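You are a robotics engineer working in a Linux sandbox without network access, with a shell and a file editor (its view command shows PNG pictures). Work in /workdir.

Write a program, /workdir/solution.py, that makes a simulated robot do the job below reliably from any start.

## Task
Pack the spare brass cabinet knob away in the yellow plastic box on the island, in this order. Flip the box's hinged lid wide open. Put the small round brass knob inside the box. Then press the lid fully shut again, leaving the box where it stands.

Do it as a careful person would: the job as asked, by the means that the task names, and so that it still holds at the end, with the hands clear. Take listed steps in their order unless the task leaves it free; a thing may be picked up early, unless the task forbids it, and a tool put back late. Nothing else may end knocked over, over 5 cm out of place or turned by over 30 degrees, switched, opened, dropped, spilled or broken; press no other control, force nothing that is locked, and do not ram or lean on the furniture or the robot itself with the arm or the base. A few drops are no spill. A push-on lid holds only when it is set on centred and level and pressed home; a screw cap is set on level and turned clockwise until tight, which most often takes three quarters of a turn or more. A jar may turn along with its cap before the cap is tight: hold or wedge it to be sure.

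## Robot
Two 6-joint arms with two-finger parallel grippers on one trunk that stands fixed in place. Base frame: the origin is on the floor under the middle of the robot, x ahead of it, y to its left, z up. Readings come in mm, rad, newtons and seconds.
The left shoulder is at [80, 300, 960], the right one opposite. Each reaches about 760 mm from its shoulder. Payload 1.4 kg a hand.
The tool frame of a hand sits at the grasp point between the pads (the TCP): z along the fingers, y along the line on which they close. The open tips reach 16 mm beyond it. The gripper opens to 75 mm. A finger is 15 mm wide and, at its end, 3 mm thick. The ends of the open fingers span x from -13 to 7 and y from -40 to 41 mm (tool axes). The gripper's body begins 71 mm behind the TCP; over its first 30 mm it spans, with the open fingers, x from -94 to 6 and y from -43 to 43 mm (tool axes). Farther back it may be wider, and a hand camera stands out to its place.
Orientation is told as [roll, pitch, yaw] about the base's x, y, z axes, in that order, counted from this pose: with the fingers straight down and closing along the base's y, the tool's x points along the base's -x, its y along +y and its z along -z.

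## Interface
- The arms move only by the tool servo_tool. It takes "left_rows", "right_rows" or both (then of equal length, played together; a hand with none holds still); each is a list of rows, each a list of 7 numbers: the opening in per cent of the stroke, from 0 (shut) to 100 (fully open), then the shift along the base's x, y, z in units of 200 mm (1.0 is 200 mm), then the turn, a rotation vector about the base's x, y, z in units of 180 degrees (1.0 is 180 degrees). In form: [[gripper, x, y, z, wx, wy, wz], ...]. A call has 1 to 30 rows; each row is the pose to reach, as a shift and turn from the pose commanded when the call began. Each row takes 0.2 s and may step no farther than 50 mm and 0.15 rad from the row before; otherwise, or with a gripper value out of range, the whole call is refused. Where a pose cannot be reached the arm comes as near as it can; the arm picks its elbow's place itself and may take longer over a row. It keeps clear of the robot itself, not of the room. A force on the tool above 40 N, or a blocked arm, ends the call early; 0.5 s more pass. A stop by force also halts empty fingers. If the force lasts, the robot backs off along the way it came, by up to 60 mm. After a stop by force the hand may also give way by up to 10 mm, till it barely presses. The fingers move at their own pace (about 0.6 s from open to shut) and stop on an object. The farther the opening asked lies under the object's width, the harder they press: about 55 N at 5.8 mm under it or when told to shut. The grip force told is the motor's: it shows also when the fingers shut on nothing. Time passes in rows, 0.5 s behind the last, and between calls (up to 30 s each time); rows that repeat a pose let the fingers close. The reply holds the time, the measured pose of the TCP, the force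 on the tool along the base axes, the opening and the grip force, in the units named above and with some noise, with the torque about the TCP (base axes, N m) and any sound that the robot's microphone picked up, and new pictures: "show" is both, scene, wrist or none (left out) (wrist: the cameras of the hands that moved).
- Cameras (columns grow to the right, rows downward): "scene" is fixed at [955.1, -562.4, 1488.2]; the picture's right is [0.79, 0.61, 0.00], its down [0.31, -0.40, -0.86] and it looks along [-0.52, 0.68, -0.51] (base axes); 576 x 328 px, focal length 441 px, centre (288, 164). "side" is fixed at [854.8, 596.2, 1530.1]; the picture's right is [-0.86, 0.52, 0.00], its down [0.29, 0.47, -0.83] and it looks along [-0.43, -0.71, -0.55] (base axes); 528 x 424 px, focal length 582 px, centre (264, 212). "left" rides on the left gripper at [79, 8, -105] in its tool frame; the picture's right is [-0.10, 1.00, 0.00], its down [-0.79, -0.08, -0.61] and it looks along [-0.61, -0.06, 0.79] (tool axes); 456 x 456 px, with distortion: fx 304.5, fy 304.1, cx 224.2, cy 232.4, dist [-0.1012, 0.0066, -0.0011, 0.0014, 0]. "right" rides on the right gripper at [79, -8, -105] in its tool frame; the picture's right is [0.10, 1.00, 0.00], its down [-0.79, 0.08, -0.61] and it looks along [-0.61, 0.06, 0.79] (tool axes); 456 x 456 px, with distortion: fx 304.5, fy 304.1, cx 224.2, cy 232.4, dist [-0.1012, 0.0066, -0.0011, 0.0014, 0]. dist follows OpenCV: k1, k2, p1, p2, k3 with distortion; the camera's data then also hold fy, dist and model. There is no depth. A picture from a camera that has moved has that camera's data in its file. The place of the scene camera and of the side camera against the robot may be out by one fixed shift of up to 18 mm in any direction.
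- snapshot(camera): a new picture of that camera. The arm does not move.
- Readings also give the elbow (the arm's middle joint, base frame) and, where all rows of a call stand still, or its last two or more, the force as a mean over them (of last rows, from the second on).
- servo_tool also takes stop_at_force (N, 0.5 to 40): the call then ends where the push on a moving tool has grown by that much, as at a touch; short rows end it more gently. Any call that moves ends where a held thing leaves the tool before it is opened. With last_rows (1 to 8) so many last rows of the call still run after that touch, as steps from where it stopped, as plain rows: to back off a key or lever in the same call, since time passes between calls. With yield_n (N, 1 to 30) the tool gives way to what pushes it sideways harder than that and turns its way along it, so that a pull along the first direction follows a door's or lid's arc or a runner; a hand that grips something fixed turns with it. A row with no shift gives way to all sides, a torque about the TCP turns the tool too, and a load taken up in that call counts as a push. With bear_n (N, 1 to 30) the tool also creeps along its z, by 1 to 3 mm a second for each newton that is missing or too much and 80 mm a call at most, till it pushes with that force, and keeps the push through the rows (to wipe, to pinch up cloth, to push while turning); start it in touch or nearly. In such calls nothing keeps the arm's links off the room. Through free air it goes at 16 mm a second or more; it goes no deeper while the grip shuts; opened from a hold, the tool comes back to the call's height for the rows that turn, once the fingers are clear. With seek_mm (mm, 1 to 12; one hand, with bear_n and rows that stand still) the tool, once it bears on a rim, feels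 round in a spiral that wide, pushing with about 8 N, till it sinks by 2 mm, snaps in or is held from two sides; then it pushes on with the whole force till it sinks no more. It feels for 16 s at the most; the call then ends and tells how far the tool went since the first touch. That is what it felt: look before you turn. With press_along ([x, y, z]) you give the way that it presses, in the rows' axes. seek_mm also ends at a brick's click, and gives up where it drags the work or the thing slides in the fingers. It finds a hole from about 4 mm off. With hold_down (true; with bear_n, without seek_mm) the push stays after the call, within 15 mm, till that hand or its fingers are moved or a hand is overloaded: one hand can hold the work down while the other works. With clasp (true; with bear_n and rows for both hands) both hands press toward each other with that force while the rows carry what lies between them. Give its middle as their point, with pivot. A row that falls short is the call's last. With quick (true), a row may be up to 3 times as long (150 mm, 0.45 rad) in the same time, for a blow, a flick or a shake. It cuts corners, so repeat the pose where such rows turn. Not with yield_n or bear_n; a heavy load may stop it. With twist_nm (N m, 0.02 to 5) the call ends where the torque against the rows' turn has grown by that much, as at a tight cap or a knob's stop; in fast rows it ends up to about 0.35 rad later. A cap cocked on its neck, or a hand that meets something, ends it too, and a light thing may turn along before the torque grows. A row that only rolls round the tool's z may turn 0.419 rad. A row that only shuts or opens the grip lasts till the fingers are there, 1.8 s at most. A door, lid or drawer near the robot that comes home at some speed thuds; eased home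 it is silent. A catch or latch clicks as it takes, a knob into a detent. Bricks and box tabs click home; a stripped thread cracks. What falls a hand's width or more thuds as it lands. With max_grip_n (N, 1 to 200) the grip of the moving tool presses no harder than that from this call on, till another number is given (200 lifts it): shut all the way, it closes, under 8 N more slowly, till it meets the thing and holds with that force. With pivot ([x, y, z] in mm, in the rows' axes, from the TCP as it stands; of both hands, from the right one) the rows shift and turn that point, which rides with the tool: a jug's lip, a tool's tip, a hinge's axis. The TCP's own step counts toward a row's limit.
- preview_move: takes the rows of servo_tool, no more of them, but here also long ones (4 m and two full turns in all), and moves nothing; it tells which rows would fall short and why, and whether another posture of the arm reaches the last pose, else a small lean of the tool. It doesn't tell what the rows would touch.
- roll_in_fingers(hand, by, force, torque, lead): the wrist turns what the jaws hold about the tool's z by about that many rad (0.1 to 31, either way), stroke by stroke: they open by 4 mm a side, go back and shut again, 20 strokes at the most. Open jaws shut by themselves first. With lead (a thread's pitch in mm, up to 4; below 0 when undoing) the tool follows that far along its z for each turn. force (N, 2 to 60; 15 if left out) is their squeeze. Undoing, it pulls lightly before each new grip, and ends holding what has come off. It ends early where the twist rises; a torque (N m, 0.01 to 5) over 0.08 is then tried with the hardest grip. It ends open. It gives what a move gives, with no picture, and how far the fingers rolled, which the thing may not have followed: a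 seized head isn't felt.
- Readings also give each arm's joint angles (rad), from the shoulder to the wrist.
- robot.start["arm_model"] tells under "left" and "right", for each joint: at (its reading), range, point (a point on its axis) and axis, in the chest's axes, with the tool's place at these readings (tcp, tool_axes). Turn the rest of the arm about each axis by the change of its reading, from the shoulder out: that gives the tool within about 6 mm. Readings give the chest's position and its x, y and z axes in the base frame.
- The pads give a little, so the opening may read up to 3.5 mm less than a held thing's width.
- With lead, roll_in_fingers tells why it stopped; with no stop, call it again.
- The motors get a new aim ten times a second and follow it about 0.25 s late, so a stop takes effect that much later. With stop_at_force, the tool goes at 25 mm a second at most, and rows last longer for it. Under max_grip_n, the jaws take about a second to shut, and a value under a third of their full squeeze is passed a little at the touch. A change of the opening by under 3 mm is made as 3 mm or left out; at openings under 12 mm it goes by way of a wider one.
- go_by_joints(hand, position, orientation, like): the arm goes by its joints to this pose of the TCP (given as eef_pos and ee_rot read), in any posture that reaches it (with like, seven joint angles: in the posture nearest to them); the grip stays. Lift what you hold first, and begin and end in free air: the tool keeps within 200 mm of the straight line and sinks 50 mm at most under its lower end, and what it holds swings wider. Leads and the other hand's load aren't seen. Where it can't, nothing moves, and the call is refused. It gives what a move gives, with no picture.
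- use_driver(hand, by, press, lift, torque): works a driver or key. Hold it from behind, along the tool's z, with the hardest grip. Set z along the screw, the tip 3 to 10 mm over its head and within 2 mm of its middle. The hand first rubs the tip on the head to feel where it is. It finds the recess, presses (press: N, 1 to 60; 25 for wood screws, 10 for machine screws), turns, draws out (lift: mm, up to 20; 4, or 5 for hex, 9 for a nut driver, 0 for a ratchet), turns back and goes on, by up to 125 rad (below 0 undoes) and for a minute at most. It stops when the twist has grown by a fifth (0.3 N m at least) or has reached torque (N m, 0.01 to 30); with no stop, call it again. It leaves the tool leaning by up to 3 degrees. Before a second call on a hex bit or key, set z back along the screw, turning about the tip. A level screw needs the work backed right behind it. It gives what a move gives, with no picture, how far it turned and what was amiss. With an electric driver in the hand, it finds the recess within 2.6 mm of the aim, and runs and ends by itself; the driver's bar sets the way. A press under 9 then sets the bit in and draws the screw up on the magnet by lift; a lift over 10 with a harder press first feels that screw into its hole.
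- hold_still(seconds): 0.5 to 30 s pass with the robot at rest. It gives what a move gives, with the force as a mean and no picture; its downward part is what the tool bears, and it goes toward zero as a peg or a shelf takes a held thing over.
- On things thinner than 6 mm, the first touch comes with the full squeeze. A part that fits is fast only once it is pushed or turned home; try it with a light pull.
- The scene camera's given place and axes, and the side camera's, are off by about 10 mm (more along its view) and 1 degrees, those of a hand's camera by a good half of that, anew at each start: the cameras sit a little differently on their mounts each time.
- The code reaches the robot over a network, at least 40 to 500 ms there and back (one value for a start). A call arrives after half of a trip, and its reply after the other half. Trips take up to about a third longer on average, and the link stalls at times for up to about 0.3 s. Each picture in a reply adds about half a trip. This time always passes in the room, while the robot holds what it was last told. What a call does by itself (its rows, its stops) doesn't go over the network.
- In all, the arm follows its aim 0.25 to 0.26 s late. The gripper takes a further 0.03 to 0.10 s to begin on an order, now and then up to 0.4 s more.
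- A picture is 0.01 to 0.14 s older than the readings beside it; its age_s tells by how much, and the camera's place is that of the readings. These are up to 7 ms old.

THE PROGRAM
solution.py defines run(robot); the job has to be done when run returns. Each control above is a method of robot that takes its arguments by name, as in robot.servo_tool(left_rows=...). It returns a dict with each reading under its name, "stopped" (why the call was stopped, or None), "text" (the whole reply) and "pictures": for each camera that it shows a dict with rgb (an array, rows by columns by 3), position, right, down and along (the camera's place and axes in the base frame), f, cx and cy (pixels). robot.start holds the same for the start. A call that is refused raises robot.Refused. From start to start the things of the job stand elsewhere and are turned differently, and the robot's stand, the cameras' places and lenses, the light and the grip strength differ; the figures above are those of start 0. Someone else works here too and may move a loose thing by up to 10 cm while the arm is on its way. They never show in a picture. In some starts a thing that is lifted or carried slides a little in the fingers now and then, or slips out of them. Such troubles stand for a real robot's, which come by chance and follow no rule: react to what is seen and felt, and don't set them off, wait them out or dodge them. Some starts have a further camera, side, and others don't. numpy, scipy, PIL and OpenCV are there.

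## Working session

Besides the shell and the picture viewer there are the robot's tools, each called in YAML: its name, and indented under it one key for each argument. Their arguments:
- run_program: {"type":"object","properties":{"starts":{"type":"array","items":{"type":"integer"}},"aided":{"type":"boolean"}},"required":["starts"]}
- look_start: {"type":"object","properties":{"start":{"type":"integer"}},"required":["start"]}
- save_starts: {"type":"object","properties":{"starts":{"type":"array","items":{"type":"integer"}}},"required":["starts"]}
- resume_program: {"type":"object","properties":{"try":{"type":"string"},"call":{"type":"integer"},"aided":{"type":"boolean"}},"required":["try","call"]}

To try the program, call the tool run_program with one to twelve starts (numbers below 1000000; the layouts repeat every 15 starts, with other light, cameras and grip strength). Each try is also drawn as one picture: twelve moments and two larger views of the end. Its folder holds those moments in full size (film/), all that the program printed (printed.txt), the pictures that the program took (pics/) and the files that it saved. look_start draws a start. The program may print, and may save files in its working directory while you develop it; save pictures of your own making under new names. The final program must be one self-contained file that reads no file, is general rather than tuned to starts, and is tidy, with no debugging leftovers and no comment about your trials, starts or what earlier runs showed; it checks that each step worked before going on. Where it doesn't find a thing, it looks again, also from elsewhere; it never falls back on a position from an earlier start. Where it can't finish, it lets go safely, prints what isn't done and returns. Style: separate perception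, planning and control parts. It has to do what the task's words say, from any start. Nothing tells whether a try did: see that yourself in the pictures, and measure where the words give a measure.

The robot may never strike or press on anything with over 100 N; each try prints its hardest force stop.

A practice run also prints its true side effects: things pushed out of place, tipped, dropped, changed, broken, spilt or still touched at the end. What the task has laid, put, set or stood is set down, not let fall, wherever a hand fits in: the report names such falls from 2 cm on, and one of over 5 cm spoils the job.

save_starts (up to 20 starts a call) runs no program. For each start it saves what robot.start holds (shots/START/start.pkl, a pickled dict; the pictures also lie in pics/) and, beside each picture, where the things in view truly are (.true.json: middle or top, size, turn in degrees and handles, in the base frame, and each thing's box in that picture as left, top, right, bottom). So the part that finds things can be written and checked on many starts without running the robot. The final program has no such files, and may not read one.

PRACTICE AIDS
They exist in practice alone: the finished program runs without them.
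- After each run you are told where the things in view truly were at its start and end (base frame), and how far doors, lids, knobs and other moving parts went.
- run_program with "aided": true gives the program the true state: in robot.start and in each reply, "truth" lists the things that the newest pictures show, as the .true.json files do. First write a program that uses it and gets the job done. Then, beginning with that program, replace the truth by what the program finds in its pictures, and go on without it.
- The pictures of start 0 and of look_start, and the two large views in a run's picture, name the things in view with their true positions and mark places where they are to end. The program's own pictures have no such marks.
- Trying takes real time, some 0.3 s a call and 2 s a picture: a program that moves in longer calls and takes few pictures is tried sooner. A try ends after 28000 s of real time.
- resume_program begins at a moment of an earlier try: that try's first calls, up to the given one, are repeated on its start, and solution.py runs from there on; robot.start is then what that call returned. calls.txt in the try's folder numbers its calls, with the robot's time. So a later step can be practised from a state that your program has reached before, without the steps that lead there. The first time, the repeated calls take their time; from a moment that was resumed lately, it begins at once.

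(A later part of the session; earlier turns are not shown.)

```bash
cd /workdir; wc -l src/*.py; cat src/f_job.py
```

```text
   365 src/a_per.py
   260 src/b_find.py
    92 src/c_kin.py
   452 src/d_plan.py
   146 src/e_ctl.py
   665 src/f_job.py
  1980 total


# ----------------------------------------------------------------------------------------------------------------
# The job
# ----------------------------------------------------------------------------------------------------------------

ATTEMPTS = 10


class Failed(Exception):
    """A step did not work."""


def need(value, trouble):
    """Hands on a step's result, or fails if there is none."""
    if value is None or (np.isscalar(value) and not value):
        raise Failed(trouble)
    return value


class Job:
    """What is known of the box and the knob, and the steps of the job. Each hand keeps the box's pose as it sees it."""

    def __init__(self, robot):
        self.robot, self.attempt = robot, 0
        self.hands = {name: Hand(robot, name) for name in ("left", "right")}
        self.hands["left"].partner, self.hands["right"].partner = self.hands["right"], self.hands["left"]
        self.arms = {name: hand.arm for name, hand in self.hands.items()}
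        self.fixed = [name for name in ("scene", "side") if name in robot.start["pictures"]]
        self.troubles = Failed, Stopped, robot.Refused, ValueError, cv2.error
        self.box, self.angle, self.sure_of_front, self.edge = None, 0.0, 0.0, None
        self.watched, self.home = None, None  # the box as the scene camera saw it last, and before it was first touched
        self.knob, self.inside, self.origin, self.no_knob_at = None, None, None, []
        self.packed, self.pressed = False, False
        self.poor_views = []  # places from where a hand's camera didn't show what was looked for

    # Moving

    def play(self):
        play(list(self.hands.values()))

    def obstacle(self, hand):
        return arm_balls(hand.partner.arm, hand.partner.goal, hand.partner.opening)

    def go(self, hand, q, opening=None):
        """Moves an arm through free air to a posture. A held knob goes slowly and stays over the island."""
        hand.opening = hand.opening if opening is None else opening
        q = hand.arm.well_within(need(q, "no posture gives the view"))
        if np.abs(q - hand.goal).max() > 1e-3:
            for via in plan_route(hand.arm, hand.goal, q, hand.opening, hand.box, self.angle, self.obstacle(hand),
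                                  self.edge + 95 if hand.grasp else None):
                hand.swing(via, 0.6 if hand.grasp else 1)
            self.play()
        if not hand.wrist_stopped() and (hand.adrift or norm(hand.pose.p - hand.arm.forward(hand.goal).p) > 35):
            log('REALIGN', hand.name, hand.adrift, hand.pose.p - hand.arm.forward(hand.goal).p)
            hand.realign()

    def reach(self, hand, pose, opening=None):
        """Moves an arm through free air to a pose in the box frame."""
        self.go(hand, hand.arm.solve(hand.box @ pose), opening)

    def move(self, hand, *poses, step=4.0, within=None):
        """Takes a hand straight through poses in the box frame."""
        for pose in poses:
            hand.line(hand.box @ pose, step)
        self.play()
        if within:
            hand.settle(within)

    def back_off(self, hand, by=40):
        """Takes the load off a hand and draws it back along its fingers, or straight up if they are down beside or in the box."""
        pose = hand.arm.forward(hand.goal)
        tips = hand.box.inv() @ pose @ [0, 0, 16]
        low = tips[2] < 55 and (self.angle > 1 or outside_wall(tips) > 35)
        hand.push((0, 0, 0), (0, 0, 0), 4 * hand.load.any())
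        hand.line(pose.shifted([0, 0, 70] if low else [0, 0, 15] - by * pose.R[:, 2]), 7)
        self.play()

    def rest(self, *hands):
        for hand in hands or self.hands.values():
            self.go(hand, hand.rest)

    def recover(self):
        """Gets both hands clear after a step has failed; a held knob goes back to where it was taken."""
        for hand in self.hands.values():
            for action in (self.put_back, self.put_down) if hand.grasp else ():
                with contextlib.suppress(*self.troubles):
                    action(hand)
        for action in (self.back_off, self.rest):
            for hand in self.hands.values():
                with contextlib.suppress(*self.troubles):
                    if np.abs(hand.goal - hand.rest).max() > 0.1:
                        action(hand)

    def choose(self, planner):
        """The hand for a way, and the way; the other hand gets its turn after failures."""
        ways = [(hand, planner(hand.arm, hand.box)) for hand in self.hands.values()]
        ways = sorted((pair for pair in ways if pair[1]), key=lambda pair: -pair[1].rating)
        hand, way = ways[self.attempt // 2 % len(need(ways or None, "no arm reaches the lid"))]
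        log(planner.__name__, hand.name, way.rating)
        self.rest(hand.partner)
        return hand, way

    # Looking

    def put_box(self, box):
        self.box = levelled(box)
        for hand in self.hands.values():
            hand.box = self.box

    def look(self, hand):
        pic, other = hand.look(), hand.partner
        P, r = arm_cover(other.arm, other.q, other.width)
        pic.hide(hand.box @ other.box.inv() @ P, r)
        return pic

    def overviews(self):
        """Pictures of the island: from the fixed cameras, and then, as long as more are wanted, from the hands."""
        self.rest()
        for name in self.fixed:
            pic = Picture(self.robot.snapshot(camera=name)["pictures"][name])
            for hand in self.hands.values():
                pic.hide(*arm_cover(hand.arm, hand.q, hand.width))
            yield pic
        for hand in list(self.hands.values())[::-1]:
            self.rest(hand.partner)
            for heading in (5, -25, -50):
                self.go(hand, plan_lookout(hand.arm, heading * hand.arm.side), OPEN)
                yield self.look(hand)

    def glance(self, place):
        """Has the nearer hand look toward a place from high up."""
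        hand = self.hands["left" if place[1] > 0 else "right"]
        self.rest(hand.partner)
        self.go(hand, plan_lookout(hand.arm, np.degrees(np.arctan2(*(place - hand.arm.points[0])[1::-1]))), OPEN)
        return self.look(hand)

    def weigh_front(self, pic, box):
        """Adds what a picture tells of which side is the front, and gives the box's pose the likelier way round."""
        before = self.sure_of_front * np.sign(self.box.R[:, 0] @ box.R[:, 0]) if self.box else -0.15 * box.R[0, 0]
        votes = 2.0 if self.angle > 1 else before + front_vote(pic, box)
        self.sure_of_front = min(abs(votes), 2.0)
        return box if votes >= 0 else box @ HALF_TURN

    def take_fit(self, fit):
        self.angle = WIDE if fit.angle > 1 else min(self.angle, AJAR)
        self.put_box(self.weigh_front(fit.pic, fit.pose))
        log_box('box', self.box, self.hands['left'], fit.support, fit.count, self.sure_of_front, self.angle)

    def anchor(self, pic):
        """Corrects a picture's place so that the box in it stands where it is known to be; tells whether that worked."""
        far = dict(tilt=0.015, reaches=(18, 10, 6, 4, 3)) if norm(pic.place.p - self.box.p) > FAR else {}
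        fit = best_fit([fit_box(pic, self.box, self.angle, **far)])
        if fit and fit.support > 0.6:
            pic.place = self.box @ fit.pose.inv() @ pic.place
            return True

    def find_box(self):
        """Looks for the box anywhere on the island, and then once more from the nearer hand."""
        fits = []
        for pic in self.overviews():
            fits.append(locate_box(pic, self.box))
            if fits[-1] and fits[-1].support > 0.68:
                break
        self.take_fit(need(best_fit(fits), "the box is not to be seen"))
        self.watched = levelled(fits[0].pose) if len(fits) == 1 else None
        closer = locate_box(self.glance(self.box.p), self.box)
        if closer and closer.support > 0.6:
            self.take_fit(closer)
        self.find_front()

    def take_pose(self, hand, pose):
        """Takes over the box's pose as a hand has seen it; the other hand learns of a large change."""
        hand.box = facing_like(pose, hand.box)
        if norm((hand.box.p - self.box.p)[:2]) > 20 and not hand.partner.load.any():
            self.box = hand.partner.box = levelled(hand.box)
            self.watched = None

    def seen(self, pic, found, trouble):
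        """Hands on what was found in a picture, or fails and notes the view as a poor one."""
        self.poor_views += [pic.place.p] * (found is None)
        return need(found, trouble)

    def see_box(self, hand, near=False):
        """Fits the box anew in a picture of this hand's camera. A poor fit from close by leaves the last one standing."""
        pic = self.look(hand)
        fit = fit_box(pic, hand.box, self.angle, **(dict(tilt=0.02, yaw=0.04) if near else {}))
        if not near and not (fit and fit.support > 0.72):
            fit = best_fit([fit, search_box(pic, self.angle)])
        log_fit(hand, fit)
        if plausible(fit) or not (near and (self.attempt > 2 or (fit and fit.support > 0.3))):
            self.take_pose(hand, self.seen(pic, best_fit([fit]), "the box is not where it was").pose)
        return pic

    def view(self, hand, work, targets, opening, steep=0.45):
        """Takes a hand's camera to where it sees points of the box frame, in a posture near that of its work."""
        self.go(hand, plan_view(hand.arm, hand.box @ work, opening, hand.box, self.angle, self.obstacle(hand),
                                targets, steep, self.poor_views), opening)

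    def see_lid(self, hand, work, target):
        """Looks from the front whether the lid is shut, ajar or wide open."""
        self.view(hand, work, target, OPEN)
        pic = self.look(hand)
        fit = self.seen(pic, locate_box(pic, hand.box), "the box is not where it was")
        log_fit(hand, fit)
        self.take_pose(hand, fit.pose)
        gap = gap_size(pic, hand.box)
        log('lid', np.degrees(fit.angle), gap, H=hand)
        self.angle = WIDE if fit.angle > 1 else min(self.angle, AJAR) if gap is None else 0.0 if gap < SHUT_GAP else AJAR
        return fit

    def find_front(self):
        """Looks at the box's long sides from close by, until it is clear which of them has the catch."""
        for box in (self.box, self.box @ HALF_TURN):
            for hand in sorted(self.hands.values(), key=lambda hand: norm(box @ [200, 0, 0] - hand.arm.points[0])):
                way = self.sure_of_front < 0.6 and plan_opening(hand.arm, box)
                if way:
                    self.rest(hand.partner)
                    self.view(hand, hand.box.inv() @ box @ way.poses[0], hand.box.inv() @ box @ FRONT, OPEN)
                    self.put_box(self.weigh_front(self.see_box(hand), hand.box))
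                    log_box('front', self.box, hand, self.sure_of_front)

    def check_front(self, hand, pic):
        if self.weigh_front(pic, hand.box) is not hand.box:
            self.put_box(hand.box @ HALF_TURN)
            raise Failed("the catch is on the box's other side")

    def look_inside(self):
        """Looks steeply into the open box for the knob, with one hand after the other."""
        for hand in sorted(self.hands.values(), key=lambda hand: norm(self.box.p - hand.arm.points[0])):
            picking = plan_picking(hand.arm, self.box, np.zeros(3), WIDE)
            if picking:
                self.rest(hand.partner)
                self.view(hand, picking.poses[0], [0, 0, 10], OPEN, steep=0.8)
                place = knob_in_box(self.see_box(hand), hand.box)
                if place is not None:
                    return place

    def find_knob(self):
        """Looks for the knob on the island and in the box, and tells whether it is found."""
        self.knob = self.inside = None
        for k, pic in enumerate(self.overviews()):
            self.anchor(pic)
            self.knob = knob_on_island(pic, self.box, self.angle, ruled_out=self.no_knob_at)
            if self.knob is None and k == len(self.fixed) - 1 and self.angle > 1:
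                self.inside = self.look_inside()
            if self.knob is not None or self.inside is not None:
                return True
        self.no_knob_at = []

    def see_knob(self, hand):
        """Places the knob anew from a picture of this hand's camera, and tells how far that is from where it was thought."""
        pic, expected = self.look(hand), self.knob
        beside_box = outside_wall(hand.box.inv() @ expected) < 80
        fit = beside_box and best_fit([fit_box(pic, hand.box, self.angle, tilt=0.02, yaw=0.04)])
        if fit and fit.support > 0.72:
            self.take_pose(hand, fit.pose)
        self.knob = knob_on_island(pic, fit.pose if fit else hand.box, self.angle, expected)
        self.no_knob_at += [expected] * (self.knob is None)
        return norm(self.seen(pic, self.knob, "the knob is not where it was") - expected)

    def knob_place(self):
        """The knob's place in the box frame."""
        return self.inside if self.knob is None else (self.box.inv() @ self.knob) * [1, 1, 0]

    # The steps

    def get_ready(self):
        """Raises both hands, and finds how their cameras sit and where the island begins."""
        for hand in self.hands.values():
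            hand.line(hand.pose.shifted([-20, 0, 50]), 25).line(hand.arm.forward(hand.rest), 30)
        self.play()
        pics = [hand.look() for hand in self.hands.values()]
        for hand, pic in zip(self.hands.values(), pics):
            hand.camera = find_mount(pic, hand.arm.side, hand.width)
            pic.place, pic.hidden = hand.pose @ hand.camera, gripper_mask(pic, hand.camera, hand.width)
        self.edge = find_edge(pics)
        log('edges', self.edge)

    def slide_box(self, goal):
        """Takes the shut box lightly between both hands, slides it to a pose and looks where it has got to."""
        move, self.home = self.box.inv() @ goal, self.home or self.watched
        ways = need(plan_sliding(self.arms, self.box, move), "the arms don't reach round the box")
        pairs = list(zip(self.hands.values(), ways))
        self.rest()
        for hand, way in pairs:
            self.view(hand, way.poses[0], [0, 0, 40], OPEN)
            self.see_box(hand)
            self.reach(hand, way.poses[0], 0)
            self.move(hand, way.poses[1], step=10, within=2)
        for hand, way in pairs:
            hand.point, squeeze = way.point, 6 * unit(way.places[2] - way.places[1])
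            hand.line(hand.box @ way.poses[2], 4).push(squeeze, (0, 0, 0), 4)
            for part in between(Pose(), move, 4, 0.04):
                pose = hand.box @ holding(way.poses[2].R, way.point, part @ way.places[2])
                hand.step(hand.arm.solve(pose), np.r_[hand.box.R @ part.R @ squeeze, 0, 0, 0])
        for _ in range(3):
            self.play()
            tips = np.array([hand.pose @ way.point for hand, way in pairs]) * [1, 1, 0]
< truncated lines 307-372 >
...plan_pry(hand.arm, hand.box, side)[1], "the arm doesn't reach the catch")
        self.reach(hand, pry.pose([18, 0, 8]))
        self.latched(hand)
        pry = plan_pry(hand.arm, hand.box, side)[1] or pry
        self.move(hand, pry.pose([9, 0, 4]), within=2)
        self.latched(hand)
        if self.angle > 0:
            return None
        hand.point, wanted, trim = pry.corner, np.array([0, side * aside, 2]), np.zeros(3)
        for slack in np.linspace(0, 1, 7):
            self.move(hand, pry.pose(wanted + trim + [2.5, 0, 0]), within=0.7)
            hand.line(hand.box @ pry.pose(wanted + trim), 2).push([-3.5, 0, 0], (0, 0, 0), 3)
            self.play()
            fit = fit_box(self.look(hand), hand.box, tilt=0.02, yaw=0.04)
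            miss = fit.pose.inv() @ hand.pose @ pry.corner - pry.seat - wanted if fit and fit.support > 0.45 else np.zeros(3)
            log('  miss', miss * [1, pry.side, 1], pry.dips[-1], pry.yaws[-1], H=hand)
            if abs(miss[1]) < 1.3 + slack and abs(miss[2]) < 1.8 + slack:
                return pry
            trim -= 0.6 * np.clip(miss, -4, 4) * [0, 1, 1]
            hand.push((0, 0, 0), (0, 0, 0), 2)

    def twist_pry(self, front, back, pry, backstop, push):
        """Squeezes the box between the hands and twists the fingertip up under the lip, all in one call."""
        first = front.box.inv() @ front.arm.forward(front.goal) @ pry.corner - pry.seat
        front.push(push * np.array([-1, -backstop.skew, -0.19]), (0, 0, 0), 6)
        back.push(*backstop.load(push - 2, 10), 6).wait(13)
        for dip in np.linspace(pry.dips[-1], pry.dips[0], 13)[1:]:
            front.step(front.arm.solve(front.box @ pry.pose(first - [0, 0, np.interp(dip, [-10, 10], [1, 0])], dip)))
        front.wait(1).push([-3, 0, 0], (0, 0, 0), 6)
        back.push(*backstop.load(1.5, 8), 6)
        self.play()

    def unlatch(self):
        """One hand holds the box from behind while the other pries the lid off its catch."""
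        ways = need(plan_unlatching(self.arms, self.box) or None, "the arms don't reach the catch")
        ways = [way for way in ways if way[0] > ways[0][0] - 1]
        _, name, pry, backstop = ways[self.attempt // 2 % len(ways)]
        log('unlatch', name, pry.side, pry.tilts[3], pry.yaws[3], backstop.opening)
        front = self.hands[name]
        back = front.partner
        self.rest(front)
        self.view(back, backstop.pose, [-20, 0, 45], 30)
        self.check_front(back, self.see_box(back))
        backstop = need(plan_backstop(back.arm, back.box, pry, front.arm)[1], "the arm doesn't reach behind the box")
        self.hold_box(back, backstop)
        front.box = self.box
        self.view(front, pry.pose(), FRONT, OPEN)
        self.check_front(front, self.see_box(front))
        for push, aside in ((19, 0), (22, -0.7), (25, 0.7)):
            landed, before = self.land_pry(front, pry.side, aside), front.box
            if landed:
                pry = landed
                self.twist_pry(front, back, pry, backstop, push + min(self.attempt, 3))
            front.push((0, 0, 0), (0, 0, 0), 2).line(front.arm.forward(front.goal).shifted(front.box.R @ [20, 0, 8]), 4)
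            self.play()
            self.reach(front, pry.pose([32, 0, 4], dip=pry.dips[-1] - 8))
            need(self.latched(front) is not None, "the seam can't be seen")
            log('pried', push, self.angle, np.degrees(rotvec(before.R.T @ front.box.R)[2]), H=front)
            if self.angle or abs(rotvec(before.R.T @ front.box.R)[2]) > np.radians(3.5):  # a box that has turned is held anew
                break
        back.opening += 6
        back.push((0, 0, 0), (0, 0, 0), 4).line(back.box @ backstop.pose.shifted(backstop.AWAY * 1.5), 5)
        self.play()
        self.rest(back)
        need(self.angle > 0, "the catch holds")

    def swing_open(self):
        """Lifts the unlatched lid over its dead point."""
        hand, way = self.choose(plan_opening)
        self.see_lid(hand, way.poses[0], [45, 0, 45])
        if self.angle == AJAR:
            way = need(plan_opening(hand.arm, hand.box), "the arm doesn't reach the lip")
            self.reach(hand, way.poses[0])
            hand.settle(2)
            self.see_box(hand, near=True)
            self.move(hand, *way.poses[:6], step=3)
            log('  lifted', H=hand)
            self.move(hand, *way.poses[6:], step=10)
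            log('  swung', H=hand)
            self.angle = WIDE
            self.back_off(hand, 90)
            fit = self.see_lid(hand, way.poses[0], [-30, 0, 70])
            if fit.angle < np.radians(92):
                raise Failed("the lid is not wide open")

    def open_lid(self):
        if self.attempt and self.angle == 0:
            self.ready_box()
        if self.is_shut() if self.attempt else self.angle == 0:
            self.unlatch()
        self.swing_open()
        need(self.angle == WIDE, "the lid is still latched")

    def come_down(self, hand, way, into_box):
        self.reach(hand, way.poses[0])
        if into_box:
            self.see_box(hand, near=True)
        self.move(hand, *way.poses[:-1], step=7, within=2)
        self.move(hand, way.poses[-1], step=7)

    def close_in(self, hand, picking):
        """Brings the fingers down round the knob on the island, guided by the hand's camera; gives the way taken."""
        self.view(hand, picking.poses[0], hand.box.inv() @ self.knob, KNOB_GAP)
        self.see_knob(hand)
        for _ in range(3):
            box = levelled(hand.box, self.knob[2])
            picking = need(plan_picking(hand.arm, box, box.inv() @ self.knob, self.angle), "the arm doesn't reach the knob")
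            self.go(hand, hand.arm.solve(box @ picking.poses[0]))
            if self.see_knob(hand) < 15:
                break
        for above, within, far in ((18, 6, 30), (0, 3, 15)):
            for _ in range(3):
                hand.line(holding(box.R @ picking.poses[0].R, picking.point, self.knob + [0, 0, above]), 7)
                self.play()
                hand.settle(2)
                if self.see_knob(hand) > far:
                    raise Failed("the knob has moved")
                log('  at knob', hand.pose @ picking.point - self.knob, H=hand)
                if norm(hand.pose @ picking.point - self.knob - [0, 0, above]) < within:
                    break
        return picking

    def grip(self, hand):
        """Shuts the fingers on the knob. If they have met its flared head instead of its foot, they take it a little higher."""
        hand.wait(5, opening=0)
        self.play()
        log('  grip', hand.width, H=hand)
        if 19.5 < hand.width < 29.5:
            hand.wait(3, opening=KNOB_GAP).line(hand.arm.forward(hand.goal).shifted([0, 0, 4]), 2).wait(5, opening=0)
            self.play()
            log('  regrip', hand.width, H=hand)
        if not 8 < hand.width < 36:
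            hand.wait(3, opening=KNOB_GAP)
            self.play()
            raise Failed("the fingers missed the knob")

    def pick_knob(self, hand, picking):
        """Takes the knob by its foot and lifts it."""
        self.rest(hand.partner)
        self.view(hand, picking.poses[0], [-20, 0, 50], KNOB_GAP)
        self.see_box(hand)
        if self.inside is None:
            picking = self.close_in(hand, picking)
        else:
            self.come_down(hand, picking, True)
        self.knob, self.inside, self.packed = None, None, False
        self.grip(hand)
        self.origin, hand.grasp = hand.pose @ picking.point, picking
        hand.line(hand.arm.forward(hand.goal).shifted([0, 0, CARRY]), 10)
        self.play()

    def set_down(self, hand, spots):
        """Carries the knob to the best of these spots of the box frame and lets go of it there."""
        grasp, into_box = need(hand.grasp, "the knob has slipped out"), outside_wall(spots[0]) < 0
        way = need(plan_placing(hand.arm, hand.box, grasp, spots, self.angle), "the arm doesn't reach the place")
        log('place', way.rating)
        self.come_down(hand, way, into_box)
        log('  down', hand.width, H=hand)
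        need(hand.grasp, "the knob has slipped out")
        hand.wait(4, opening=max(hand.width + 14, 35))
        hand.grasp, self.packed, self.knob = None, into_box, None if into_box else hand.box @ way.places[-1]
        self.play()
        self.move(hand, way.poses[0], step=10)

    def put_back(self, hand):
        self.set_down(hand, hand.box.inv() @ self.origin[None])

    def put_down(self, hand):
        """Lowers a knob that is still held onto whatever is under it, and lets go."""
        if hand.grasp:
            above = (hand.pose @ hand.grasp.point)[2] - self.origin[2]
            with contextlib.suppress(Stopped):
                hand.line(hand.pose.shifted([0, 0, -above]), 5).play(stop_at_force=12)
            hand.wait(4, opening=KNOB_GAP).grasp = None
            self.play()

    def ready_knob(self, awkward=False):
        """Finds the knob, and sets it elsewhere if it is awkward to take it from where it lies into the open box."""
        if self.knob is None and self.inside is None:
            need(self.find_knob(), "the knob is not to be seen")
        if self.inside is not None:
            return
        pic = self.glance(self.knob)
        anchored, seen = self.anchor(pic), knob_on_island(pic, self.box, self.angle, self.knob, self.no_knob_at)
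        if seen is not None:
            seen = on_level(pic, pic.pixels(pic.place.inv() @ seen), TABLE_Z)
            self.knob = seen if anchored or norm(seen - self.knob) > 50 else self.knob
        log('  closer', self.knob, seen, anchored)
        direct = -np.inf if awkward else plan_packing(self.arms, self.box, self.knob_place())[0]
        if direct < 1:
            rating, name, picking, placing = plan_relay(self.arms, self.box, self.knob_place(), self.angle, self.edge)
            log('relay', direct, rating, name)
            if rating > direct + 0.3:
                hand, spot = self.hands[name], self.box @ placing.places[-1]
                self.pick_knob(hand, picking)
                self.set_down(hand, hand.box.inv() @ np.r_[spot[:2], self.origin[2]][None])
                self.see_knob(hand)

    def pack_knob(self):
        """Sets the knob on the open box's floor. One that has fallen in is set down anew, if the fingers fit round it."""
        if self.packed and not (self.find_knob() and self.inside is None):
            return
        if self.angle < 1:
            self.ready_knob(awkward=self.attempt > 3)
            self.open_lid()
        self.ready_knob()
        plans = [plan_packing({name: arm}, self.box, self.knob_place()) for name, arm in self.arms.items()]
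        worse, better = sorted(plans, key=lambda plan: plan[0])
        _, name, picking, _ = worse if self.attempt in (3, 7) and worse[0] > 0.5 else better
        if self.inside is not None and (not name or self.attempt > 7):
            return
        if self.inside is None and (not name or self.attempt == 4):
            if plan_relay(self.arms, self.box, self.knob_place(), AJAR, self.edge)[1]:
                self.tip_lid()
            else:
                self.no_knob_at, self.knob = self.no_knob_at + [self.knob], None
            raise Failed("the knob can't be taken while the lid is open")
        hand = self.hands[name]
        log('pack', name, picking.rating)
        self.pick_knob(hand, picking)
        self.set_down(hand, FLOOR_SPOTS)
        if knob_in_box(self.look(hand), hand.box) is None:
            need(self.look_inside(), "the knob is not to be seen in the box")

    def tip_lid(self):
        """Draws the open lid over its dead point, from where it sinks onto its catch."""
        hand, way = self.choose(plan_closing)
        self.view(hand, way.poses[0], [-65, 0, 80], OPEN)
        self.see_box(hand)
        way = need(plan_closing(hand.arm, hand.box), "the arm doesn't reach behind the lid")
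        self.reach(hand, way.poses[0], 0)
        self.heard_click()
        self.move(hand, *way.poses[1:], step=7)
        log('  tipped', H=hand)
        self.back_off(hand, 60)

    def heard_click(self):
        """Whether there has been a click since this was last asked."""
        heard = any(hand.clicked for hand in self.hands.values())
        for hand in self.hands.values():
            hand.clicked = False
        return heard

    def press_lid(self):
        """Presses the lid's front down, harder each time, until the catch has clicked."""
        hand, way = self.choose(plan_pressing)
        self.see_lid(hand, way.poses[0], [20, 0, 50])
        need(self.angle < 1, "the lid has stayed open")
        way = need(plan_pressing(hand.arm, hand.box), "the arm doesn't reach the lid's front")
        self.reach(hand, way.poses[0], 0)
        self.move(hand, way.poses[1].shifted([0, 0, 3]))
        hand.point, self.angle, self.pressed = way.point, AJAR, True
        for force in (12, 17, 22, 27, 32, 36):
            hand.push([0, 0, -force], (0, 0, 0), 8).wait(3).push((0, 0, 0), (0, 0, 0), 6)
            self.play()
            log('  press', force, np.array(hand.reply[hand.name + '_wrist_force']), H=hand)
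            if self.heard_click():
                self.angle = 0.0
                break
        self.move(hand, way.poses[0], step=8)

    def is_shut(self):
        hand, way = self.choose(plan_opening)
        self.see_lid(hand, way.poses[0], [45, 0, 45])
        return self.angle == 0

    def shut_lid(self):
        if self.angle == WIDE:
            self.tip_lid()
        if not (self.pressed and self.is_shut()):
            self.press_lid()
            need(self.is_shut(), "the lid is not latched")
        self.rest()

    def keep_trying(self, step):
        """Runs a step until it works, getting clear and looking afresh after each failure."""
        self.poor_views = []
        for self.attempt in range(ATTEMPTS):
            try:
                if self.attempt and self.box:
                    self.find_box()
                step()
                return True
            except self.troubles as trouble:
                print(f"{step.__name__}: {trouble}")
                log('  failed', H=self.hands['left'])
                self.recover()
        return False


def run(robot):
    job = Job(robot)
    steps = [(job.get_ready, "raising the hands"), (job.find_box, "finding the box"), (job.ready_box, "reaching the box"),
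             (job.ready_knob, "finding the knob"), (job.open_lid, "opening the lid"), (job.pack_knob, "putting the knob in"),
             (job.shut_lid, "shutting the lid"), (job.restore_box, "leaving the box in its place")]
    for k, (step, _) in enumerate(steps):
        if not job.keep_trying(step):
            print("Not done:", ", ".join(words for _, words in steps[k:]))
            return
        log('==', step.__name__, job.hands['left'].reply['t'])
    print("Done: the knob is in the box and the lid is latched.")
```

```bash
cd /workdir; cat src/d_plan.py
```

```text
FINGER = np.array([(16, -6.5, 3), (0, -22, 6), (-14, -36, 9), (-35, -60, 17), (-52, -94, 25)])  # z, back edge, thickness
LIP_END, LIP_OUT, LIP_UNDER = 35.0, 74.3, 46.5
OPEN, TOP = 75.0, 75.0
BOARDS = 22.0  # flat things lying about are no higher than this


def finger_points(width, depths):
    """Points on the edges of both fingers at these distances from their tips, in the tool frame."""
    z = 16.0 - np.asarray(depths)
    back, thick = (np.interp(-z, -FINGER[:, 0], FINGER[:, k]) for k in (1, 2))
    return np.array([(x, s * (width / 2 + y), z[k]) for k in range(len(z))
                     for x in (6.5, back[k]) for y in (0, thick[k]) for s in (1, -1)])


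def palm_balls(side):
    """The hand behind its fingers, as balls in the tool frame: centres and radii."""
    balls = [(x, y, z, 12) for x in np.linspace(-82, -6, 4) for y in (-31, 0, 31) for z in (-74,)]
    balls += [(x, y, -62, 0) for x in (-94, -44, 6) for y in (-43, 43)]
    balls += [(-44, 0, z, 32) for z in (-105, -135, -165)]
    balls += [(77, 8 * side, -115, 19)] + [(x, 8 * side, -120, 7) for x in (10, 30, 50)]
    balls = np.array(balls, float)
    return balls[:, :3], balls[:, 3]


def arm_balls(arm, q, width):
    """Forearm, hand and fingers as balls in the base frame."""
    pose, joints, _ = arm.chain(q)
    palm, radii = palm_balls(arm.side)
    fingers = finger_points(width, [0, 25, 50, 68])
    share = np.linspace(0, 1, 7)[:, None]
    fore = joints[..., 2:3, :] * (1 - share) + joints[..., 3:4, :] * share
    centres = np.concatenate([pose @ np.vstack([fingers, palm]), fore, joints[..., 4:5, :]], -2)
    return centres, np.r_[np.zeros(len(fingers)), radii, np.full(8, 40.0)]


def arm_cover(arm, q, width):
    """Balls that together cover the hand and the forearm."""
    P, r = arm_balls(arm, q, width)
    fingers = finger_points(width, np.arange(0, 69, 8)).reshape(-1, 2, 4, 3)
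    blades = np.linspace(fingers[:, 0], fingers[:, 1], 6).reshape(-1, 3)
    return np.vstack([P, arm.forward(q) @ blades]), np.r_[r, np.zeros(len(blades))] + 9


def gap_between(a, b):
    """Least distance between two sets of balls; the first may be a stack."""
    (P, r), (Q, s) = a, b
    squares = (P * P).sum(-1)[..., None] + (Q * Q).sum(-1) - 2 * P @ Q.T
    return (np.sqrt(np.maximum(squares, 0)) - r[:, None] - s).min((-1, -2))


def outside_wall(P):
    """Level distance of points (box frame) from the box's outline at the seam."""
    d = np.abs(P[..., :2]) - [HALF_DEPTH - CORNER, HALF_LENGTH - CORNER]
    return norm(np.maximum(d, 0)) + np.minimum(d.max(-1), 0) - CORNER


def box_distance(P, angle=0.0):
    """Distance of points (box frame) from the box with its lid at an angle; a wide open box is hollow."""
    distances = []
    for Q, low, high in ((P, 0, SEAM_Z), (lid_pose(angle).inv() @ P, SEAM_Z, TOP)):
        out = outside_wall(Q) + 0.115 * np.abs(np.clip(Q[..., 2], low, high) - SEAM_Z)
        if angle > 1 and low == 0:
            out = np.abs(out + 1.5) - 1.5
        up = np.maximum(low - Q[..., 2], Q[..., 2] - high)
        distances.append(np.hypot(np.maximum(out, 0), np.maximum(up, 0)) + np.minimum(np.maximum(out, up), 0))
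    return np.minimum(*distances)


def grid(*axes):
    return [a.ravel() for a in np.meshgrid(*axes)]


def about(axis, degrees):
    return turn(np.radians(degrees)[..., None] * np.asarray(axis, float))


def least_room(arm, box, *poses):
    return np.min([arm.room(arm.solve(box @ pose)) for pose in poses], 0)


class Pry:
    """A corner of the lower fingertip stands on the base's rim beside the lip; a twist raises its face under the lip."""
    LEVER, TILT, YAW = 6.5, 57.0, 13.0
    DIPS = np.array([-34.0, -22, -12, -3, 4, 9, 13, 17, 21])

    def __init__(self, side):
        self.side, self.dips, self.tilts, self.yaws = side, self.DIPS, self.TILT + 0 * self.DIPS, self.YAW + 0 * self.DIPS
        self.corner = np.array([6.5, side * OPEN / 2, 16])
        self.seat = np.array([HALF_DEPTH - 1, side * (LIP_END + self.LEVER), SEAM_Z + 0.4])

    def axes(self, dip, tilt, yaw):
        return about([self.side, 0, 0], dip) @ aim(180 + self.side * yaw, tilt, -90 * self.side)

    def pose(self, offset=(0, 0, 0), dip=None):
        """The tool in the box frame, its fingertip sloping down toward the lip by dip degrees; at first by the most."""
        dip = self.dips[-1] if dip is None else dip
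        R = self.axes(dip, np.interp(dip, self.dips, self.tilts), np.interp(dip, self.dips, self.yaws))
        return holding(R, self.corner, self.seat + offset)


class Backstop:
    """The jaws straddle the box's back edge: one fingertip stands behind the wall, the other presses on the top."""
    AWAY = np.array([-12.0, 0, 16])

    def __init__(self, pose, opening, wall, top, skew):
        self.pose, self.opening, self.wall, self.top, self.skew = pose, opening, wall, top, skew

    def load(self, push, press):
        """Force and torque about the lower fingertip, in the box frame."""
        down = np.array([0, 0, -press])
        return down + [push, push * self.skew, 0], np.cross(apply(self.pose.R, self.top - self.wall), down)


def plan_pry(arm, box, side):
    """A rating and the pry of an arm at one end of the lip. At each dip the fingers lie as well as they can reach."""
    pry, (palm, radii) = Pry(side), palm_balls(arm.side)
    tilts, yaws = grid(np.arange(45.0, 76, 1.5), np.arange(5.5, 30, 1.5))
    poses = holding(pry.axes(pry.dips[:, None], tilts, yaws), pry.corner, pry.seat)
    room = least_room(arm, box, poses, poses.shifted([12, 0, 4])) - np.interp(pry.dips, [-12, 4], [0.03, 0.06])[:, None]
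    fits = (room > 0) & (((poses @ palm)[..., 2] - radii).min(-1) > BOARDS + 6)
    cost = np.where(fits, (tilts - pry.TILT) ** 2 + (yaws - pry.YAW) ** 2 * np.where(yaws < pry.YAW, 3, 1), np.inf)
    n = np.cumprod(fits.any(1)).sum()
    if n < 5:
        return -np.inf, None
    pry.dips, pry.tilts, pry.yaws = pry.dips[:n], tilts[cost.argmin(1)][:n], yaws[cost.argmin(1)][:n]
    return 0.7 - np.minimum(np.sqrt(cost.min(1)), 30) @ [0.01, 0.03, 0.06, 0.03, 0.01, 0.005, 0.005, 0.004, 0.003], pry


def straddles(R, opening):
    """Lays jaws with these axes on the box's back edge. Gives the poses of those that fit, and both touching points."""
    each, fingers = np.arange(len(R)), finger_points(opening, np.arange(0, 49, 4)).reshape(-1, 2, 3)
    upper, lower = (np.moveaxis(fingers[:, (sign * R[:, 2, 1] < 0).astype(int)], 0, 1) for sign in (1, -1))
    U, L = (F @ np.swapaxes(R, 1, 2) for F in (upper, lower))
    on_top = U[..., 2].argmin(1)
    rise = TOP - U[each, on_top, 2]
    z = L[..., 2] + rise[:, None]
    heights, insets = np.array(BASE_PROFILE + LID_PROFILE).T
    depth = np.where(z < TOP, L[..., 0] + HALF_DEPTH - np.interp(z, heights, insets), -999)
    on_wall = depth.argmax(1)
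    poses = Pose(R, np.c_[-depth[each, on_wall], -L[each, on_wall, 1], rise])
    wall, top = lower[each, on_wall], upper[each, on_top]
    x, height = (apply(R, top) + poses.p)[:, 0], z[each, on_wall]
    fit = (x > -52) & (x < -36) & (height < 58) & (z.min(1) > BOARDS + 10)
    return poses[fit], wall[fit], top[fit]


def plan_backstop(arm, box, pry, prying_arm):
    """The best way for an arm to hold the box from behind against the pry: a rating and the backstop."""
    q = prying_arm.solve(box @ pry.pose(dip=-5))
    other = [arm_balls(prying_arm, a, OPEN) for a in (q, q + prying_arm.give(q, box.R @ [-18, 0, -4], pry.corner))]
    toward = np.degrees(np.arctan2(*(box.p - arm.points[0])[1::-1]))
    R = box.R.T @ aim(*grid(toward + np.arange(-90, 91, 6), np.arange(35, 81, 5), np.arange(-180, 180, 10)))
    R = R[(np.abs(R[:, 2, 1]) > 0.3) & (R[:, 2, 1] * R[:, 0, 1] > 0) & (R[:, 0, 2] > -0.2)]
    palm, radii = palm_balls(arm.side)
    best = -np.inf, None
    for opening in (28.0, 36.0, 44.0, 54.0):
        laid = straddles(R, opening)
        for skew in (0, -0.08, 0.08, -0.16, 0.16):
            poses, wall, top = laid
            poses = poses.shifted([0, pry.seat[1] - 3 * pry.side - 2 * HALF_DEPTH * skew, 0])
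            body, q = poses @ palm, arm.solve(box @ poses)
            room = np.minimum(arm.room(q), arm.room(arm.solve(box @ poses.shifted(Backstop.AWAY))))
            W, T = (apply(poses.R, point) + poses.p for point in (wall, top))
            keep = ((room > 0.05) & (np.abs(T[:, 1]) < 75) & ((body[..., 2] - radii).min(1) > BOARDS + 15)
                    & ((box_distance(body) - radii).min(1) > 7))
            if not keep.any():
                continue
            poses, wall, top, q, room, W, T = (a[keep] for a in (poses, wall, top, q, room, W, T))
            force, torque = Backstop(poses, opening, wall, top, skew).load(15, 10)
            sent = q + arm.give(q, box.R @ force, wall, torque @ box.R.T)
            lead, room = norm(arm.forward(sent).p - (box @ poses).p), np.minimum(room, arm.room(sent) + 0.03)
            closing = (10 * (T[:, 0] - HINGE[0]) + 15 * np.maximum(W[:, 2] - HINGE[2], 0)) / (LIP_OUT - HINGE[0])
            gap = np.minimum(*(gap_between(arm_balls(arm, mine, opening), theirs) for mine, theirs in zip((q, sent), other)))
            rating = (5 * np.minimum(room, 0.15) + 10 * np.minimum(room - 0.04, 0) - 0.004 * lead - 0.15 * closing - 4 * abs(skew)
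                      - 0.015 * np.maximum(40 - gap, 0) - 0.02 * np.maximum(35 - arm.spare(q), 0))
            k = rating.argmax()
            best = max(best, (rating[k], Backstop(poses[k], opening, wall[k], top[k], skew)), key=lambda pair: pair[0])
            if rating[k] > 0.1:
                break
    return best


def plan_unlatching(arms, box):
    """Ways to unlatch the lid, best first: the name of the prying arm, its pry and the other arm's backstop."""
    ways = []
    for name, other in (("left", "right"), ("right", "left")):
        for side in (1, -1):
            arm = arms[name]
            rating, pry = plan_pry(arm, box, side)
            if pry:
                more, backstop = plan_backstop(arms[other], box, pry, arm)
                if backstop:
                    ways.append((rating + more, name, pry, backstop))
    return sorted(ways, key=lambda way: -way[0])


class Way:
    """Places (box frame) that a point of the tool passes while the tool keeps its axes."""

    def __init__(self, R, point, places, rating):
        self.poses, self.point, self.places, self.rating = [holding(R, point, place) for place in places], point, places, rating


def all_axes(arm, box, place, headings, tilts, rolls):
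    """Tool axes in the box frame, with headings counted from the arm's own direction to a place."""
    toward = np.degrees(np.arctan2(*(box @ np.asarray(place, float) - arm.points[0])[1::-1]))
    return box.R.T @ aim(*grid(toward + np.asarray(headings), tilts, rolls))


def plan_way(arm, box, R, points, places, opening, angles, liking=0.0, fingers=3.0, ground=BOARDS, load=None):
    """Picks from a stack of tool axes those with which the arm passes all places best.

    The lid stands at one of angles at each place. The fingers behind their tips keep the distance fingers from the box,
    and the hand keeps above the height ground. load is a force that the arm has to give at the last place.
    """
    points, places = np.broadcast_to(points, (len(R), 3)), np.broadcast_to(places, (len(R),) + np.shape(places)[-2:])
    q = arm.solve(box @ holding(R[:, None], points[:, None], places))
    room = arm.room(q).min(1)
    rating = liking + 5 * np.minimum(room, 0.2) - 0.02 * np.maximum(35 - arm.spare(q).min(1), 0)
    if load is not None:
        sent = q[:, -1] + arm.give(q[:, -1], box.R @ load, points)
        rating += 10 * np.minimum(arm.room(sent), 0) - 0.005 * norm(arm.forward(sent).p - arm.forward(q[:, -1]).p)
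    best = np.argsort(-np.where(room > 0.03, rating, -np.inf))[:min((room > 0.03).sum(), 1500)]
    if not len(best):
        return None
    blades, clear, low = finger_points(opening, np.arange(12, 69, 7)), np.inf, np.inf
    for k, angle in enumerate(angles):
        P, r = arm_balls(arm, q[best, k], opening)
        P, r, F = box.inv() @ P[:, 32:], r[32:], box.inv() @ arm.forward(q[best, k]) @ blades
        clear = np.minimum(clear, np.minimum((box_distance(P, angle) - r).min(1), box_distance(F, angle).min(1) + 8 - fingers))
        low = np.minimum(low, (P[..., 2] - r).min(1) - ground)
    rating = rating[best] + 0.04 * np.minimum(clear, 20) + 0.02 * np.minimum(low, 20) - 99 * ((clear < 8) | (low < 0))
    k, i = rating.argmax(), best[rating.argmax()]
    return Way(R[i], points[i], places[i], rating[k]) if rating[k] > -50 else None


def around_hinge(degrees, radius):
    return HINGE + radius * np.array([np.cos(np.radians(degrees)), 0, np.sin(np.radians(degrees))])


def best_of(ways):
    return max(filter(None, ways), key=lambda way: way.rating, default=None)


def plan_opening(arm, box):
    """The lower fingertip comes up under the lip, slips under the rim and pushes the lid over its dead point."""
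    yaw, tilt, side = grid(np.arange(-40, 41, 5), np.arange(56, 77, 2), [1, -1])
    points = np.c_[-6.5 * side * np.clip(-yaw / 10, -1, 1), side * OPEN / 2, np.full(len(yaw), 16)]
    arc = [(12, 125), (20, 123), (30, 122), (45, 119), (60, 116), (78, 114), (95, 113), (113, 113)]
    places = [(92, 0, 43), (72, 0, 42), (67, 0, 46), (60, 0, 50), (55, 0, 56)] + [around_hinge(*a) for a in arc]
    liking = -0.015 * np.abs(yaw) - 0.01 * (tilt - 66) ** 2
    return plan_way(arm, box, aim(180 + yaw, tilt, -90 * side), points, places, OPEN, [AJAR], liking)


def plan_closing(arm, box):
    """The shut fingers reach behind the open lid and draw it forward until it tips."""
    R = all_axes(arm, box, [-120, 0, 0], np.arange(-90, 91, 12), np.arange(20, 101, 10), np.arange(-180, 180, 30))
    angles, ways = np.radians([105, 105, 105, 92, 78, 64, 52]), []
    for gap in (8, 18, 30):
        for x, y in ((25, 0), (15, -60), (15, 60), (35, -72), (35, 72)):
            places = np.array([lid_pose(a) @ np.array([x, y, TOP + gap]) for a in angles])
            places[:2] += 10 * lid_pose(WIDE).R[:, 2]
            places = places - R[:, None, :, 2] * np.r_[45, np.zeros(6)][:, None]
            ways.append(plan_way(arm, box, R, [0, 0, 16], places, 0, angles, -0.02 * gap - 0.002 * abs(y), fingers=0))
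        if best_of(ways) and best_of(ways).rating > 1:
            break
    return best_of(ways)


def plan_pressing(arm, box):
    """The shut fingers press on the lid's top, near its front."""
    R = all_axes(arm, box, [40, 0, 0], np.arange(-40, 41, 10), np.arange(0, 61, 5), np.arange(-90, 91, 30))
    corners = finger_points(0, [0])
    points = corners[(R[:, 2] @ corners.T).argmin(1)] * [1, 0, 1]
    return plan_way(arm, box, R, points, [(40, 0, TOP + 30), (40, 0, TOP)], 0, [AJAR, 0], load=[0, 0, -28])


def plan_nudging(arm, box, move, touch, out):
    """The shut fingers come against a wall whose normal is out, go along with a move of the box, and leave it."""
    corners = finger_points(0, [0])
    near = touch + out * np.array([[30], [14], [0]]) + [[0, 0, 55], [0, 0, 0], [0, 0, 0]]
    R = all_axes(arm, box, touch, np.arange(-90, 91, 10), np.arange(30, 86, 5), np.arange(-180, 180, 30))
    square = np.minimum(-R[:, :, 2] @ out, -R[:, :, 2] @ move.R @ out)
    R, square = R[square > 0.1], square[square > 0.1]
    return plan_way(arm, box, R, corners[(out @ R @ corners.T).argmin(1)], np.vstack([near, move @ near[::-1]]),
                    0, [0, 0, 0], np.minimum(square, 0.6), fingers=-3, ground=BOARDS + 6)


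def plan_sliding(arms, box, move):
    """A way for each hand, to take the box between them and slide it to a pose of its own frame."""
    pairs = []
    for across, half, along in ((0, HALF_DEPTH, 52), (0, HALF_DEPTH, -52), (1, HALF_LENGTH, 30), (1, HALF_LENGTH, -30)):
        left, middle = np.eye(3)[across] * np.copysign(1, box.R[1, across]), np.eye(3)[1 - across] * along + [0, 0, 36]
        pairs.append([plan_nudging(arm, box, move, middle + arm.side * (half - 1) * left, arm.side * left)
                      for arm in arms.values()])
    return max(filter(all, pairs), key=lambda ways: min(way.rating for way in ways), default=None)


def ease(arms, box):
    """How well the arms reach all that has to be done to the lid of a box standing so."""
    ratings = [best_of(planner(arm, box) for arm in arms.values()) for planner in (plan_opening, plan_closing, plan_pressing)]
    ways = all(ratings) and plan_unlatching(arms, box)
    return min(ways[0][0], *(np.array([way.rating for way in ratings]) - [0.7, 0.2, 0])) if ways else -np.inf


def plan_stand(arms, box, knob, edge):
    """The pose nearest to the box's own in which its lid can be worked with ease, or None."""
    inward = unit((sum(arm.points[0] for arm in arms.values()) / 2 - box.p) * [1, 1, 0])
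    changes = zip(*grid([0, -12, 12, -22, 22, -32, 32, -42, 42], [0, 35, 70]))
    for degrees, pull in sorted(changes, key=lambda change: np.hypot(change[0] / 30, change[1] / 45))[1:]:
        goal = box.turned([0, 0, np.radians(degrees)], box.p).shifted(pull * inward)
        free = (not pull or goal.p[0] > edge + 80) and outside_wall(goal.inv() @ knob) > 35
        if free and all(plan_sliding(arms, a, a.inv() @ b) for a, b in ((box, goal), (goal, box))) and ease(arms, goal) > 0.5:
            return goal


KNOB_HOLD, KNOB_GAP = 14.0, 48.0  # the fingertips' height on the knob, and their opening around it
CARRY = 60.0  # the height of the knob's underside on its way
FLOOR_SPOTS = np.array(grid([-25, 0, 25], [-56, -28, 0, 28, 56], [FLOOR])).T


def knob_points(R):
    """Where the middle of the knob's underside lies in the tool frame when fingers with these axes hold its foot."""
    lowest = np.where(R[:, 2, :1] > 0, [-6.5, 0, 16], [6.5, 0, 16])
    along = R[:, 2] * [1, 0, 1]
    middle = unit(np.array([-0.38, 0, -0.92]))
    depth = (24.5 - KNOB_HOLD + ((lowest - [0, 0, 16]) * along).sum(1)) / (along @ middle)
    return np.array([0, 0, 16]) + middle * depth[:, None] - 24.5 * R[:, 2]


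def level_axes(arm, box, place):
    """Tool axes whose jaws close about level."""
    R = all_axes(arm, box, place, np.arange(-80, 81, 8), np.arange(2, 61, 3), np.arange(-90, 91, 8) + 2)
    return R[(np.abs(R[:, 2, 1]) < 0.17) & (R[:, 2, 0] < 0.2)]


def plan_picking(arm, box, knob, angle):
    """The fingers come down on either side of the knob, which stands at this place of the box frame."""
    R = level_axes(arm, box, knob)
    places = knob + [0, 0, 1] * np.array([[CARRY], [30], [0]])
    liking = 1.0 * -R[:, 2, 2] - 4 * np.abs(R[:, 2, 1])
    return plan_way(arm, box, R, knob_points(R), places, KNOB_GAP, [angle] * 3, liking, fingers=5, ground=4)


def plan_placing(arm, box, picking, spots=FLOOR_SPOTS, angle=WIDE):
    """The knob, held as it was picked, goes down onto the best of these spots of the box frame."""
    R, ways = level_axes(arm, box, spots.mean(0)), []
    lean = np.arccos(np.clip(R[:, 2] @ picking.poses[0].R[2], -1, 1))
    R, lean = R[lean < 0.8], lean[lean < 0.8]
    rise = np.maximum(16 * np.sin(lean) - 4, 0)[:, None, None] * [0, 0, 1]
    for spot in spots:
        places = np.array([[*spot[:2], z] for z in (CARRY, 30, spot[2])]) + rise
        liking = -1.2 * lean - 4 * np.abs(R[:, 2, 1]) - 0.004 * norm((spot - spots.mean(0)) * [2, 1, 0])
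        ways.append(plan_way(arm, box, R, picking.point, places, 35, [angle] * 3, liking, fingers=6, ground=7))
    return best_of(ways)


def plan_packing(arms, box, knob):
    """Which arm best takes the knob from a place into the open box: a rating, its name, and its two ways."""
    plans = [(-np.inf, None, None, None)]
    for name, arm in arms.items():
        picking = plan_picking(arm, box, knob, WIDE)
        placing = picking and plan_placing(arm, box, picking)
        if placing:
            plans.append((min(picking.rating - 1, placing.rating), name, picking, placing))
    return max(plans, key=lambda plan: plan[0])


def plan_relay(arms, box, knob, angle, edge):
    """Like plan_packing, but the ways lead to a spot on the island from where the knob is easier to pack."""
    xs = min(edge + 85, box.p[0]) + np.array([0, 35, 70])
    spots = box.inv() @ np.array(grid(xs, box.p[1] + np.array([-260, -200, -150, 150, 200]), [box.p[2]])).T
    spots = spots[box_distance(spots[:, None] + [0, 0, 1] * np.array([[20], [110], [170]]), WIDE).min(1) > 55]
    plans = [(-np.inf, None, None, None)]
    for name, arm in arms.items():
        picking = plan_picking(arm, box, knob, angle)
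        for spot in spots if picking else []:
            placing = plan_placing(arm, box, picking, spot[None], angle)
            if placing and placing.rating > plans[-1][0]:
                rating = min(placing.rating, plan_packing(arms, box, spot)[0]) - 0.001 * norm(spot - knob)
                plans = sorted(plans + [(rating, name, picking, placing)], key=lambda plan: plan[0])
    return plans[-1]


def clearance(arm, q, width, box, angle, other):
    """How far an arm keeps from the table with what lies on it, the box and the other arm."""
    P, r = arm_balls(arm, q, width)
    table = (P[..., 2] - r).min(-1) - box.p[2] - BOARDS
    return np.minimum(np.minimum(table, (box_distance(box.inv() @ P, angle) - r).min(-1)), gap_between((P, r), other) - 20)


def plan_route(arm, first, last, width, box, angle, other, edge=None):
    """Joint angles to pass between two postures, so that the arm keeps clear. A load also keeps low and beyond x = edge."""
    def raised(q, lift, back, nod):
        pose = arm.forward(q)
        inward = unit((arm.points[0] - pose.p) * [1, 1, 0])
        pose = pose.turned(nod * np.cross([0, 0, 1], inward), pose.p).shifted(back * inward + [0, 0, lift])
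        return [arm.well_within(arm.solve(pose))]

    def rate(route):
        path = np.vstack([np.linspace(a, b, 12) for a, b in zip(route, route[1:])])
        clear, tips = clearance(arm, path, width, box, angle, other), arm.forward(path) @ np.array([0, 0, 16.0])
        travel = np.r_[0, np.cumsum(norm(np.diff(tips, axis=0)))]
        wanted = np.minimum(np.minimum(clear[0] + 0.2 * travel, clear[-1] + 0.2 * (travel[-1] - travel)), 40)
        rating = min((clear - wanted).min() + 3, 0) - 0.004 * travel[-1] - 0.3 * len(route)
        if edge is not None:
            rating -= 0.2 * max(min(edge, tips[0, 0], tips[-1, 0]) - tips[:, 0].min(), 0) + 0.03 * tips[:, 2].max()
        return rating

    lifts = [(50, 0, 0), (10, 80, 0), (100, 0, 0), (100, 80, 0), (170, 0, 0), (170, 70, 0), (170, 160, 0)]
    if edge is not None:
        lifts = [(20, 0, 0)] + lifts[:6] + [(lift, back, nod) for lift in (100, 165) for back in (-50, 0) for nod in (0.45, 0.8)]
    starts, ends = ([[]] + [raised(q, *lift) for lift in lifts] for q in (first, last))
    return max(([first] + a + b + [last] for a in starts for b in ends), key=rate)[1:]


FRONT = np.array([(45, 0, 45), (HALF_DEPTH, -50, 30), (HALF_DEPTH, 50, 30)])  # what has to be seen of the box's front


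def plan_view(arm, work, width, box, angle, other, targets, steep=0.45, shunned=()):
    """A posture, as like a working pose as can be, from which the hand's camera sees points of the box frame.

    It aims at the first of them. If that belongs to the box, as much of the box as can be is in view too.
    The camera keeps away from the shunned places.
    """
    q, camera, target = arm.solve(work), mount(arm.side), np.atleast_2d(targets)[0]
    change = np.stack(grid([0], [0], [0], [-0.3, 0, 0.3, 0.6, 0.9], [-0.4, 0, 0.4], [-0.8, -0.4, 0, 0.4, 0.8]), -1)
    spots = np.stack(grid([-0.3, 0, 0.3], [-0.45, -0.3, -0.15], [1]), -1)
    spots = np.vstack([unit(spots) * d for d in (210, 250, 300, 350)])
    R = np.repeat(arm.forward(q + change).R, len(spots), 0)
    poses = holding(R, np.tile(camera @ spots, (len(change), 1)), box @ target)
    views = arm.solve(poses)
    keep = arm.room(views) > 0.05
    views, cameras = views[keep], poses[keep] @ camera
    if not len(views):
        return None
    X = cameras.inv() @ box @ np.vstack([BASE[::5], lid_pose(angle) @ LID[::8]])
    shown = ((np.abs(X[..., :2]).max(-1) < 0.7 * X[..., 2]) * np.where(X[..., 1] < 0, 1, 0.6)).mean(1)
    eye, rays = unit(cameras.p - box @ target), cameras.inv() @ box @ np.atleast_2d(targets)[1:]
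    behind_fingers = ((rays[..., 1] > -0.17 * rays[..., 2]) & (np.abs(rays[..., 0]) > 0.2 * rays[..., 2])).any(1)
    rating = (0.15 * np.minimum(clearance(arm, views, width, box, angle, other), 35) - norm(views - q) - 1.5 * behind_fingers
              + 4 * shown * (outside_wall(target) < 0) - 0.003 * norm(cameras.p - box @ target)
              - 3 * np.maximum(steep - eye[:, 2], 0) - 3 * np.maximum(eye[:, 2] - steep - 0.4, 0)
              - 3 * sum(norm(cameras.p - place) < 80 for place in shunned))
    return views[rating.argmax()]


def plan_lookout(arm, heading):
    """A high posture from which a hand's camera overlooks the island in this direction (degrees)."""
    return arm.solve(Pose(aim(heading, 24), arm.points[0] * [1, 1, 0] + about([0, 0, 1], np.array(heading)) @ [250, 0, 1100]))
```

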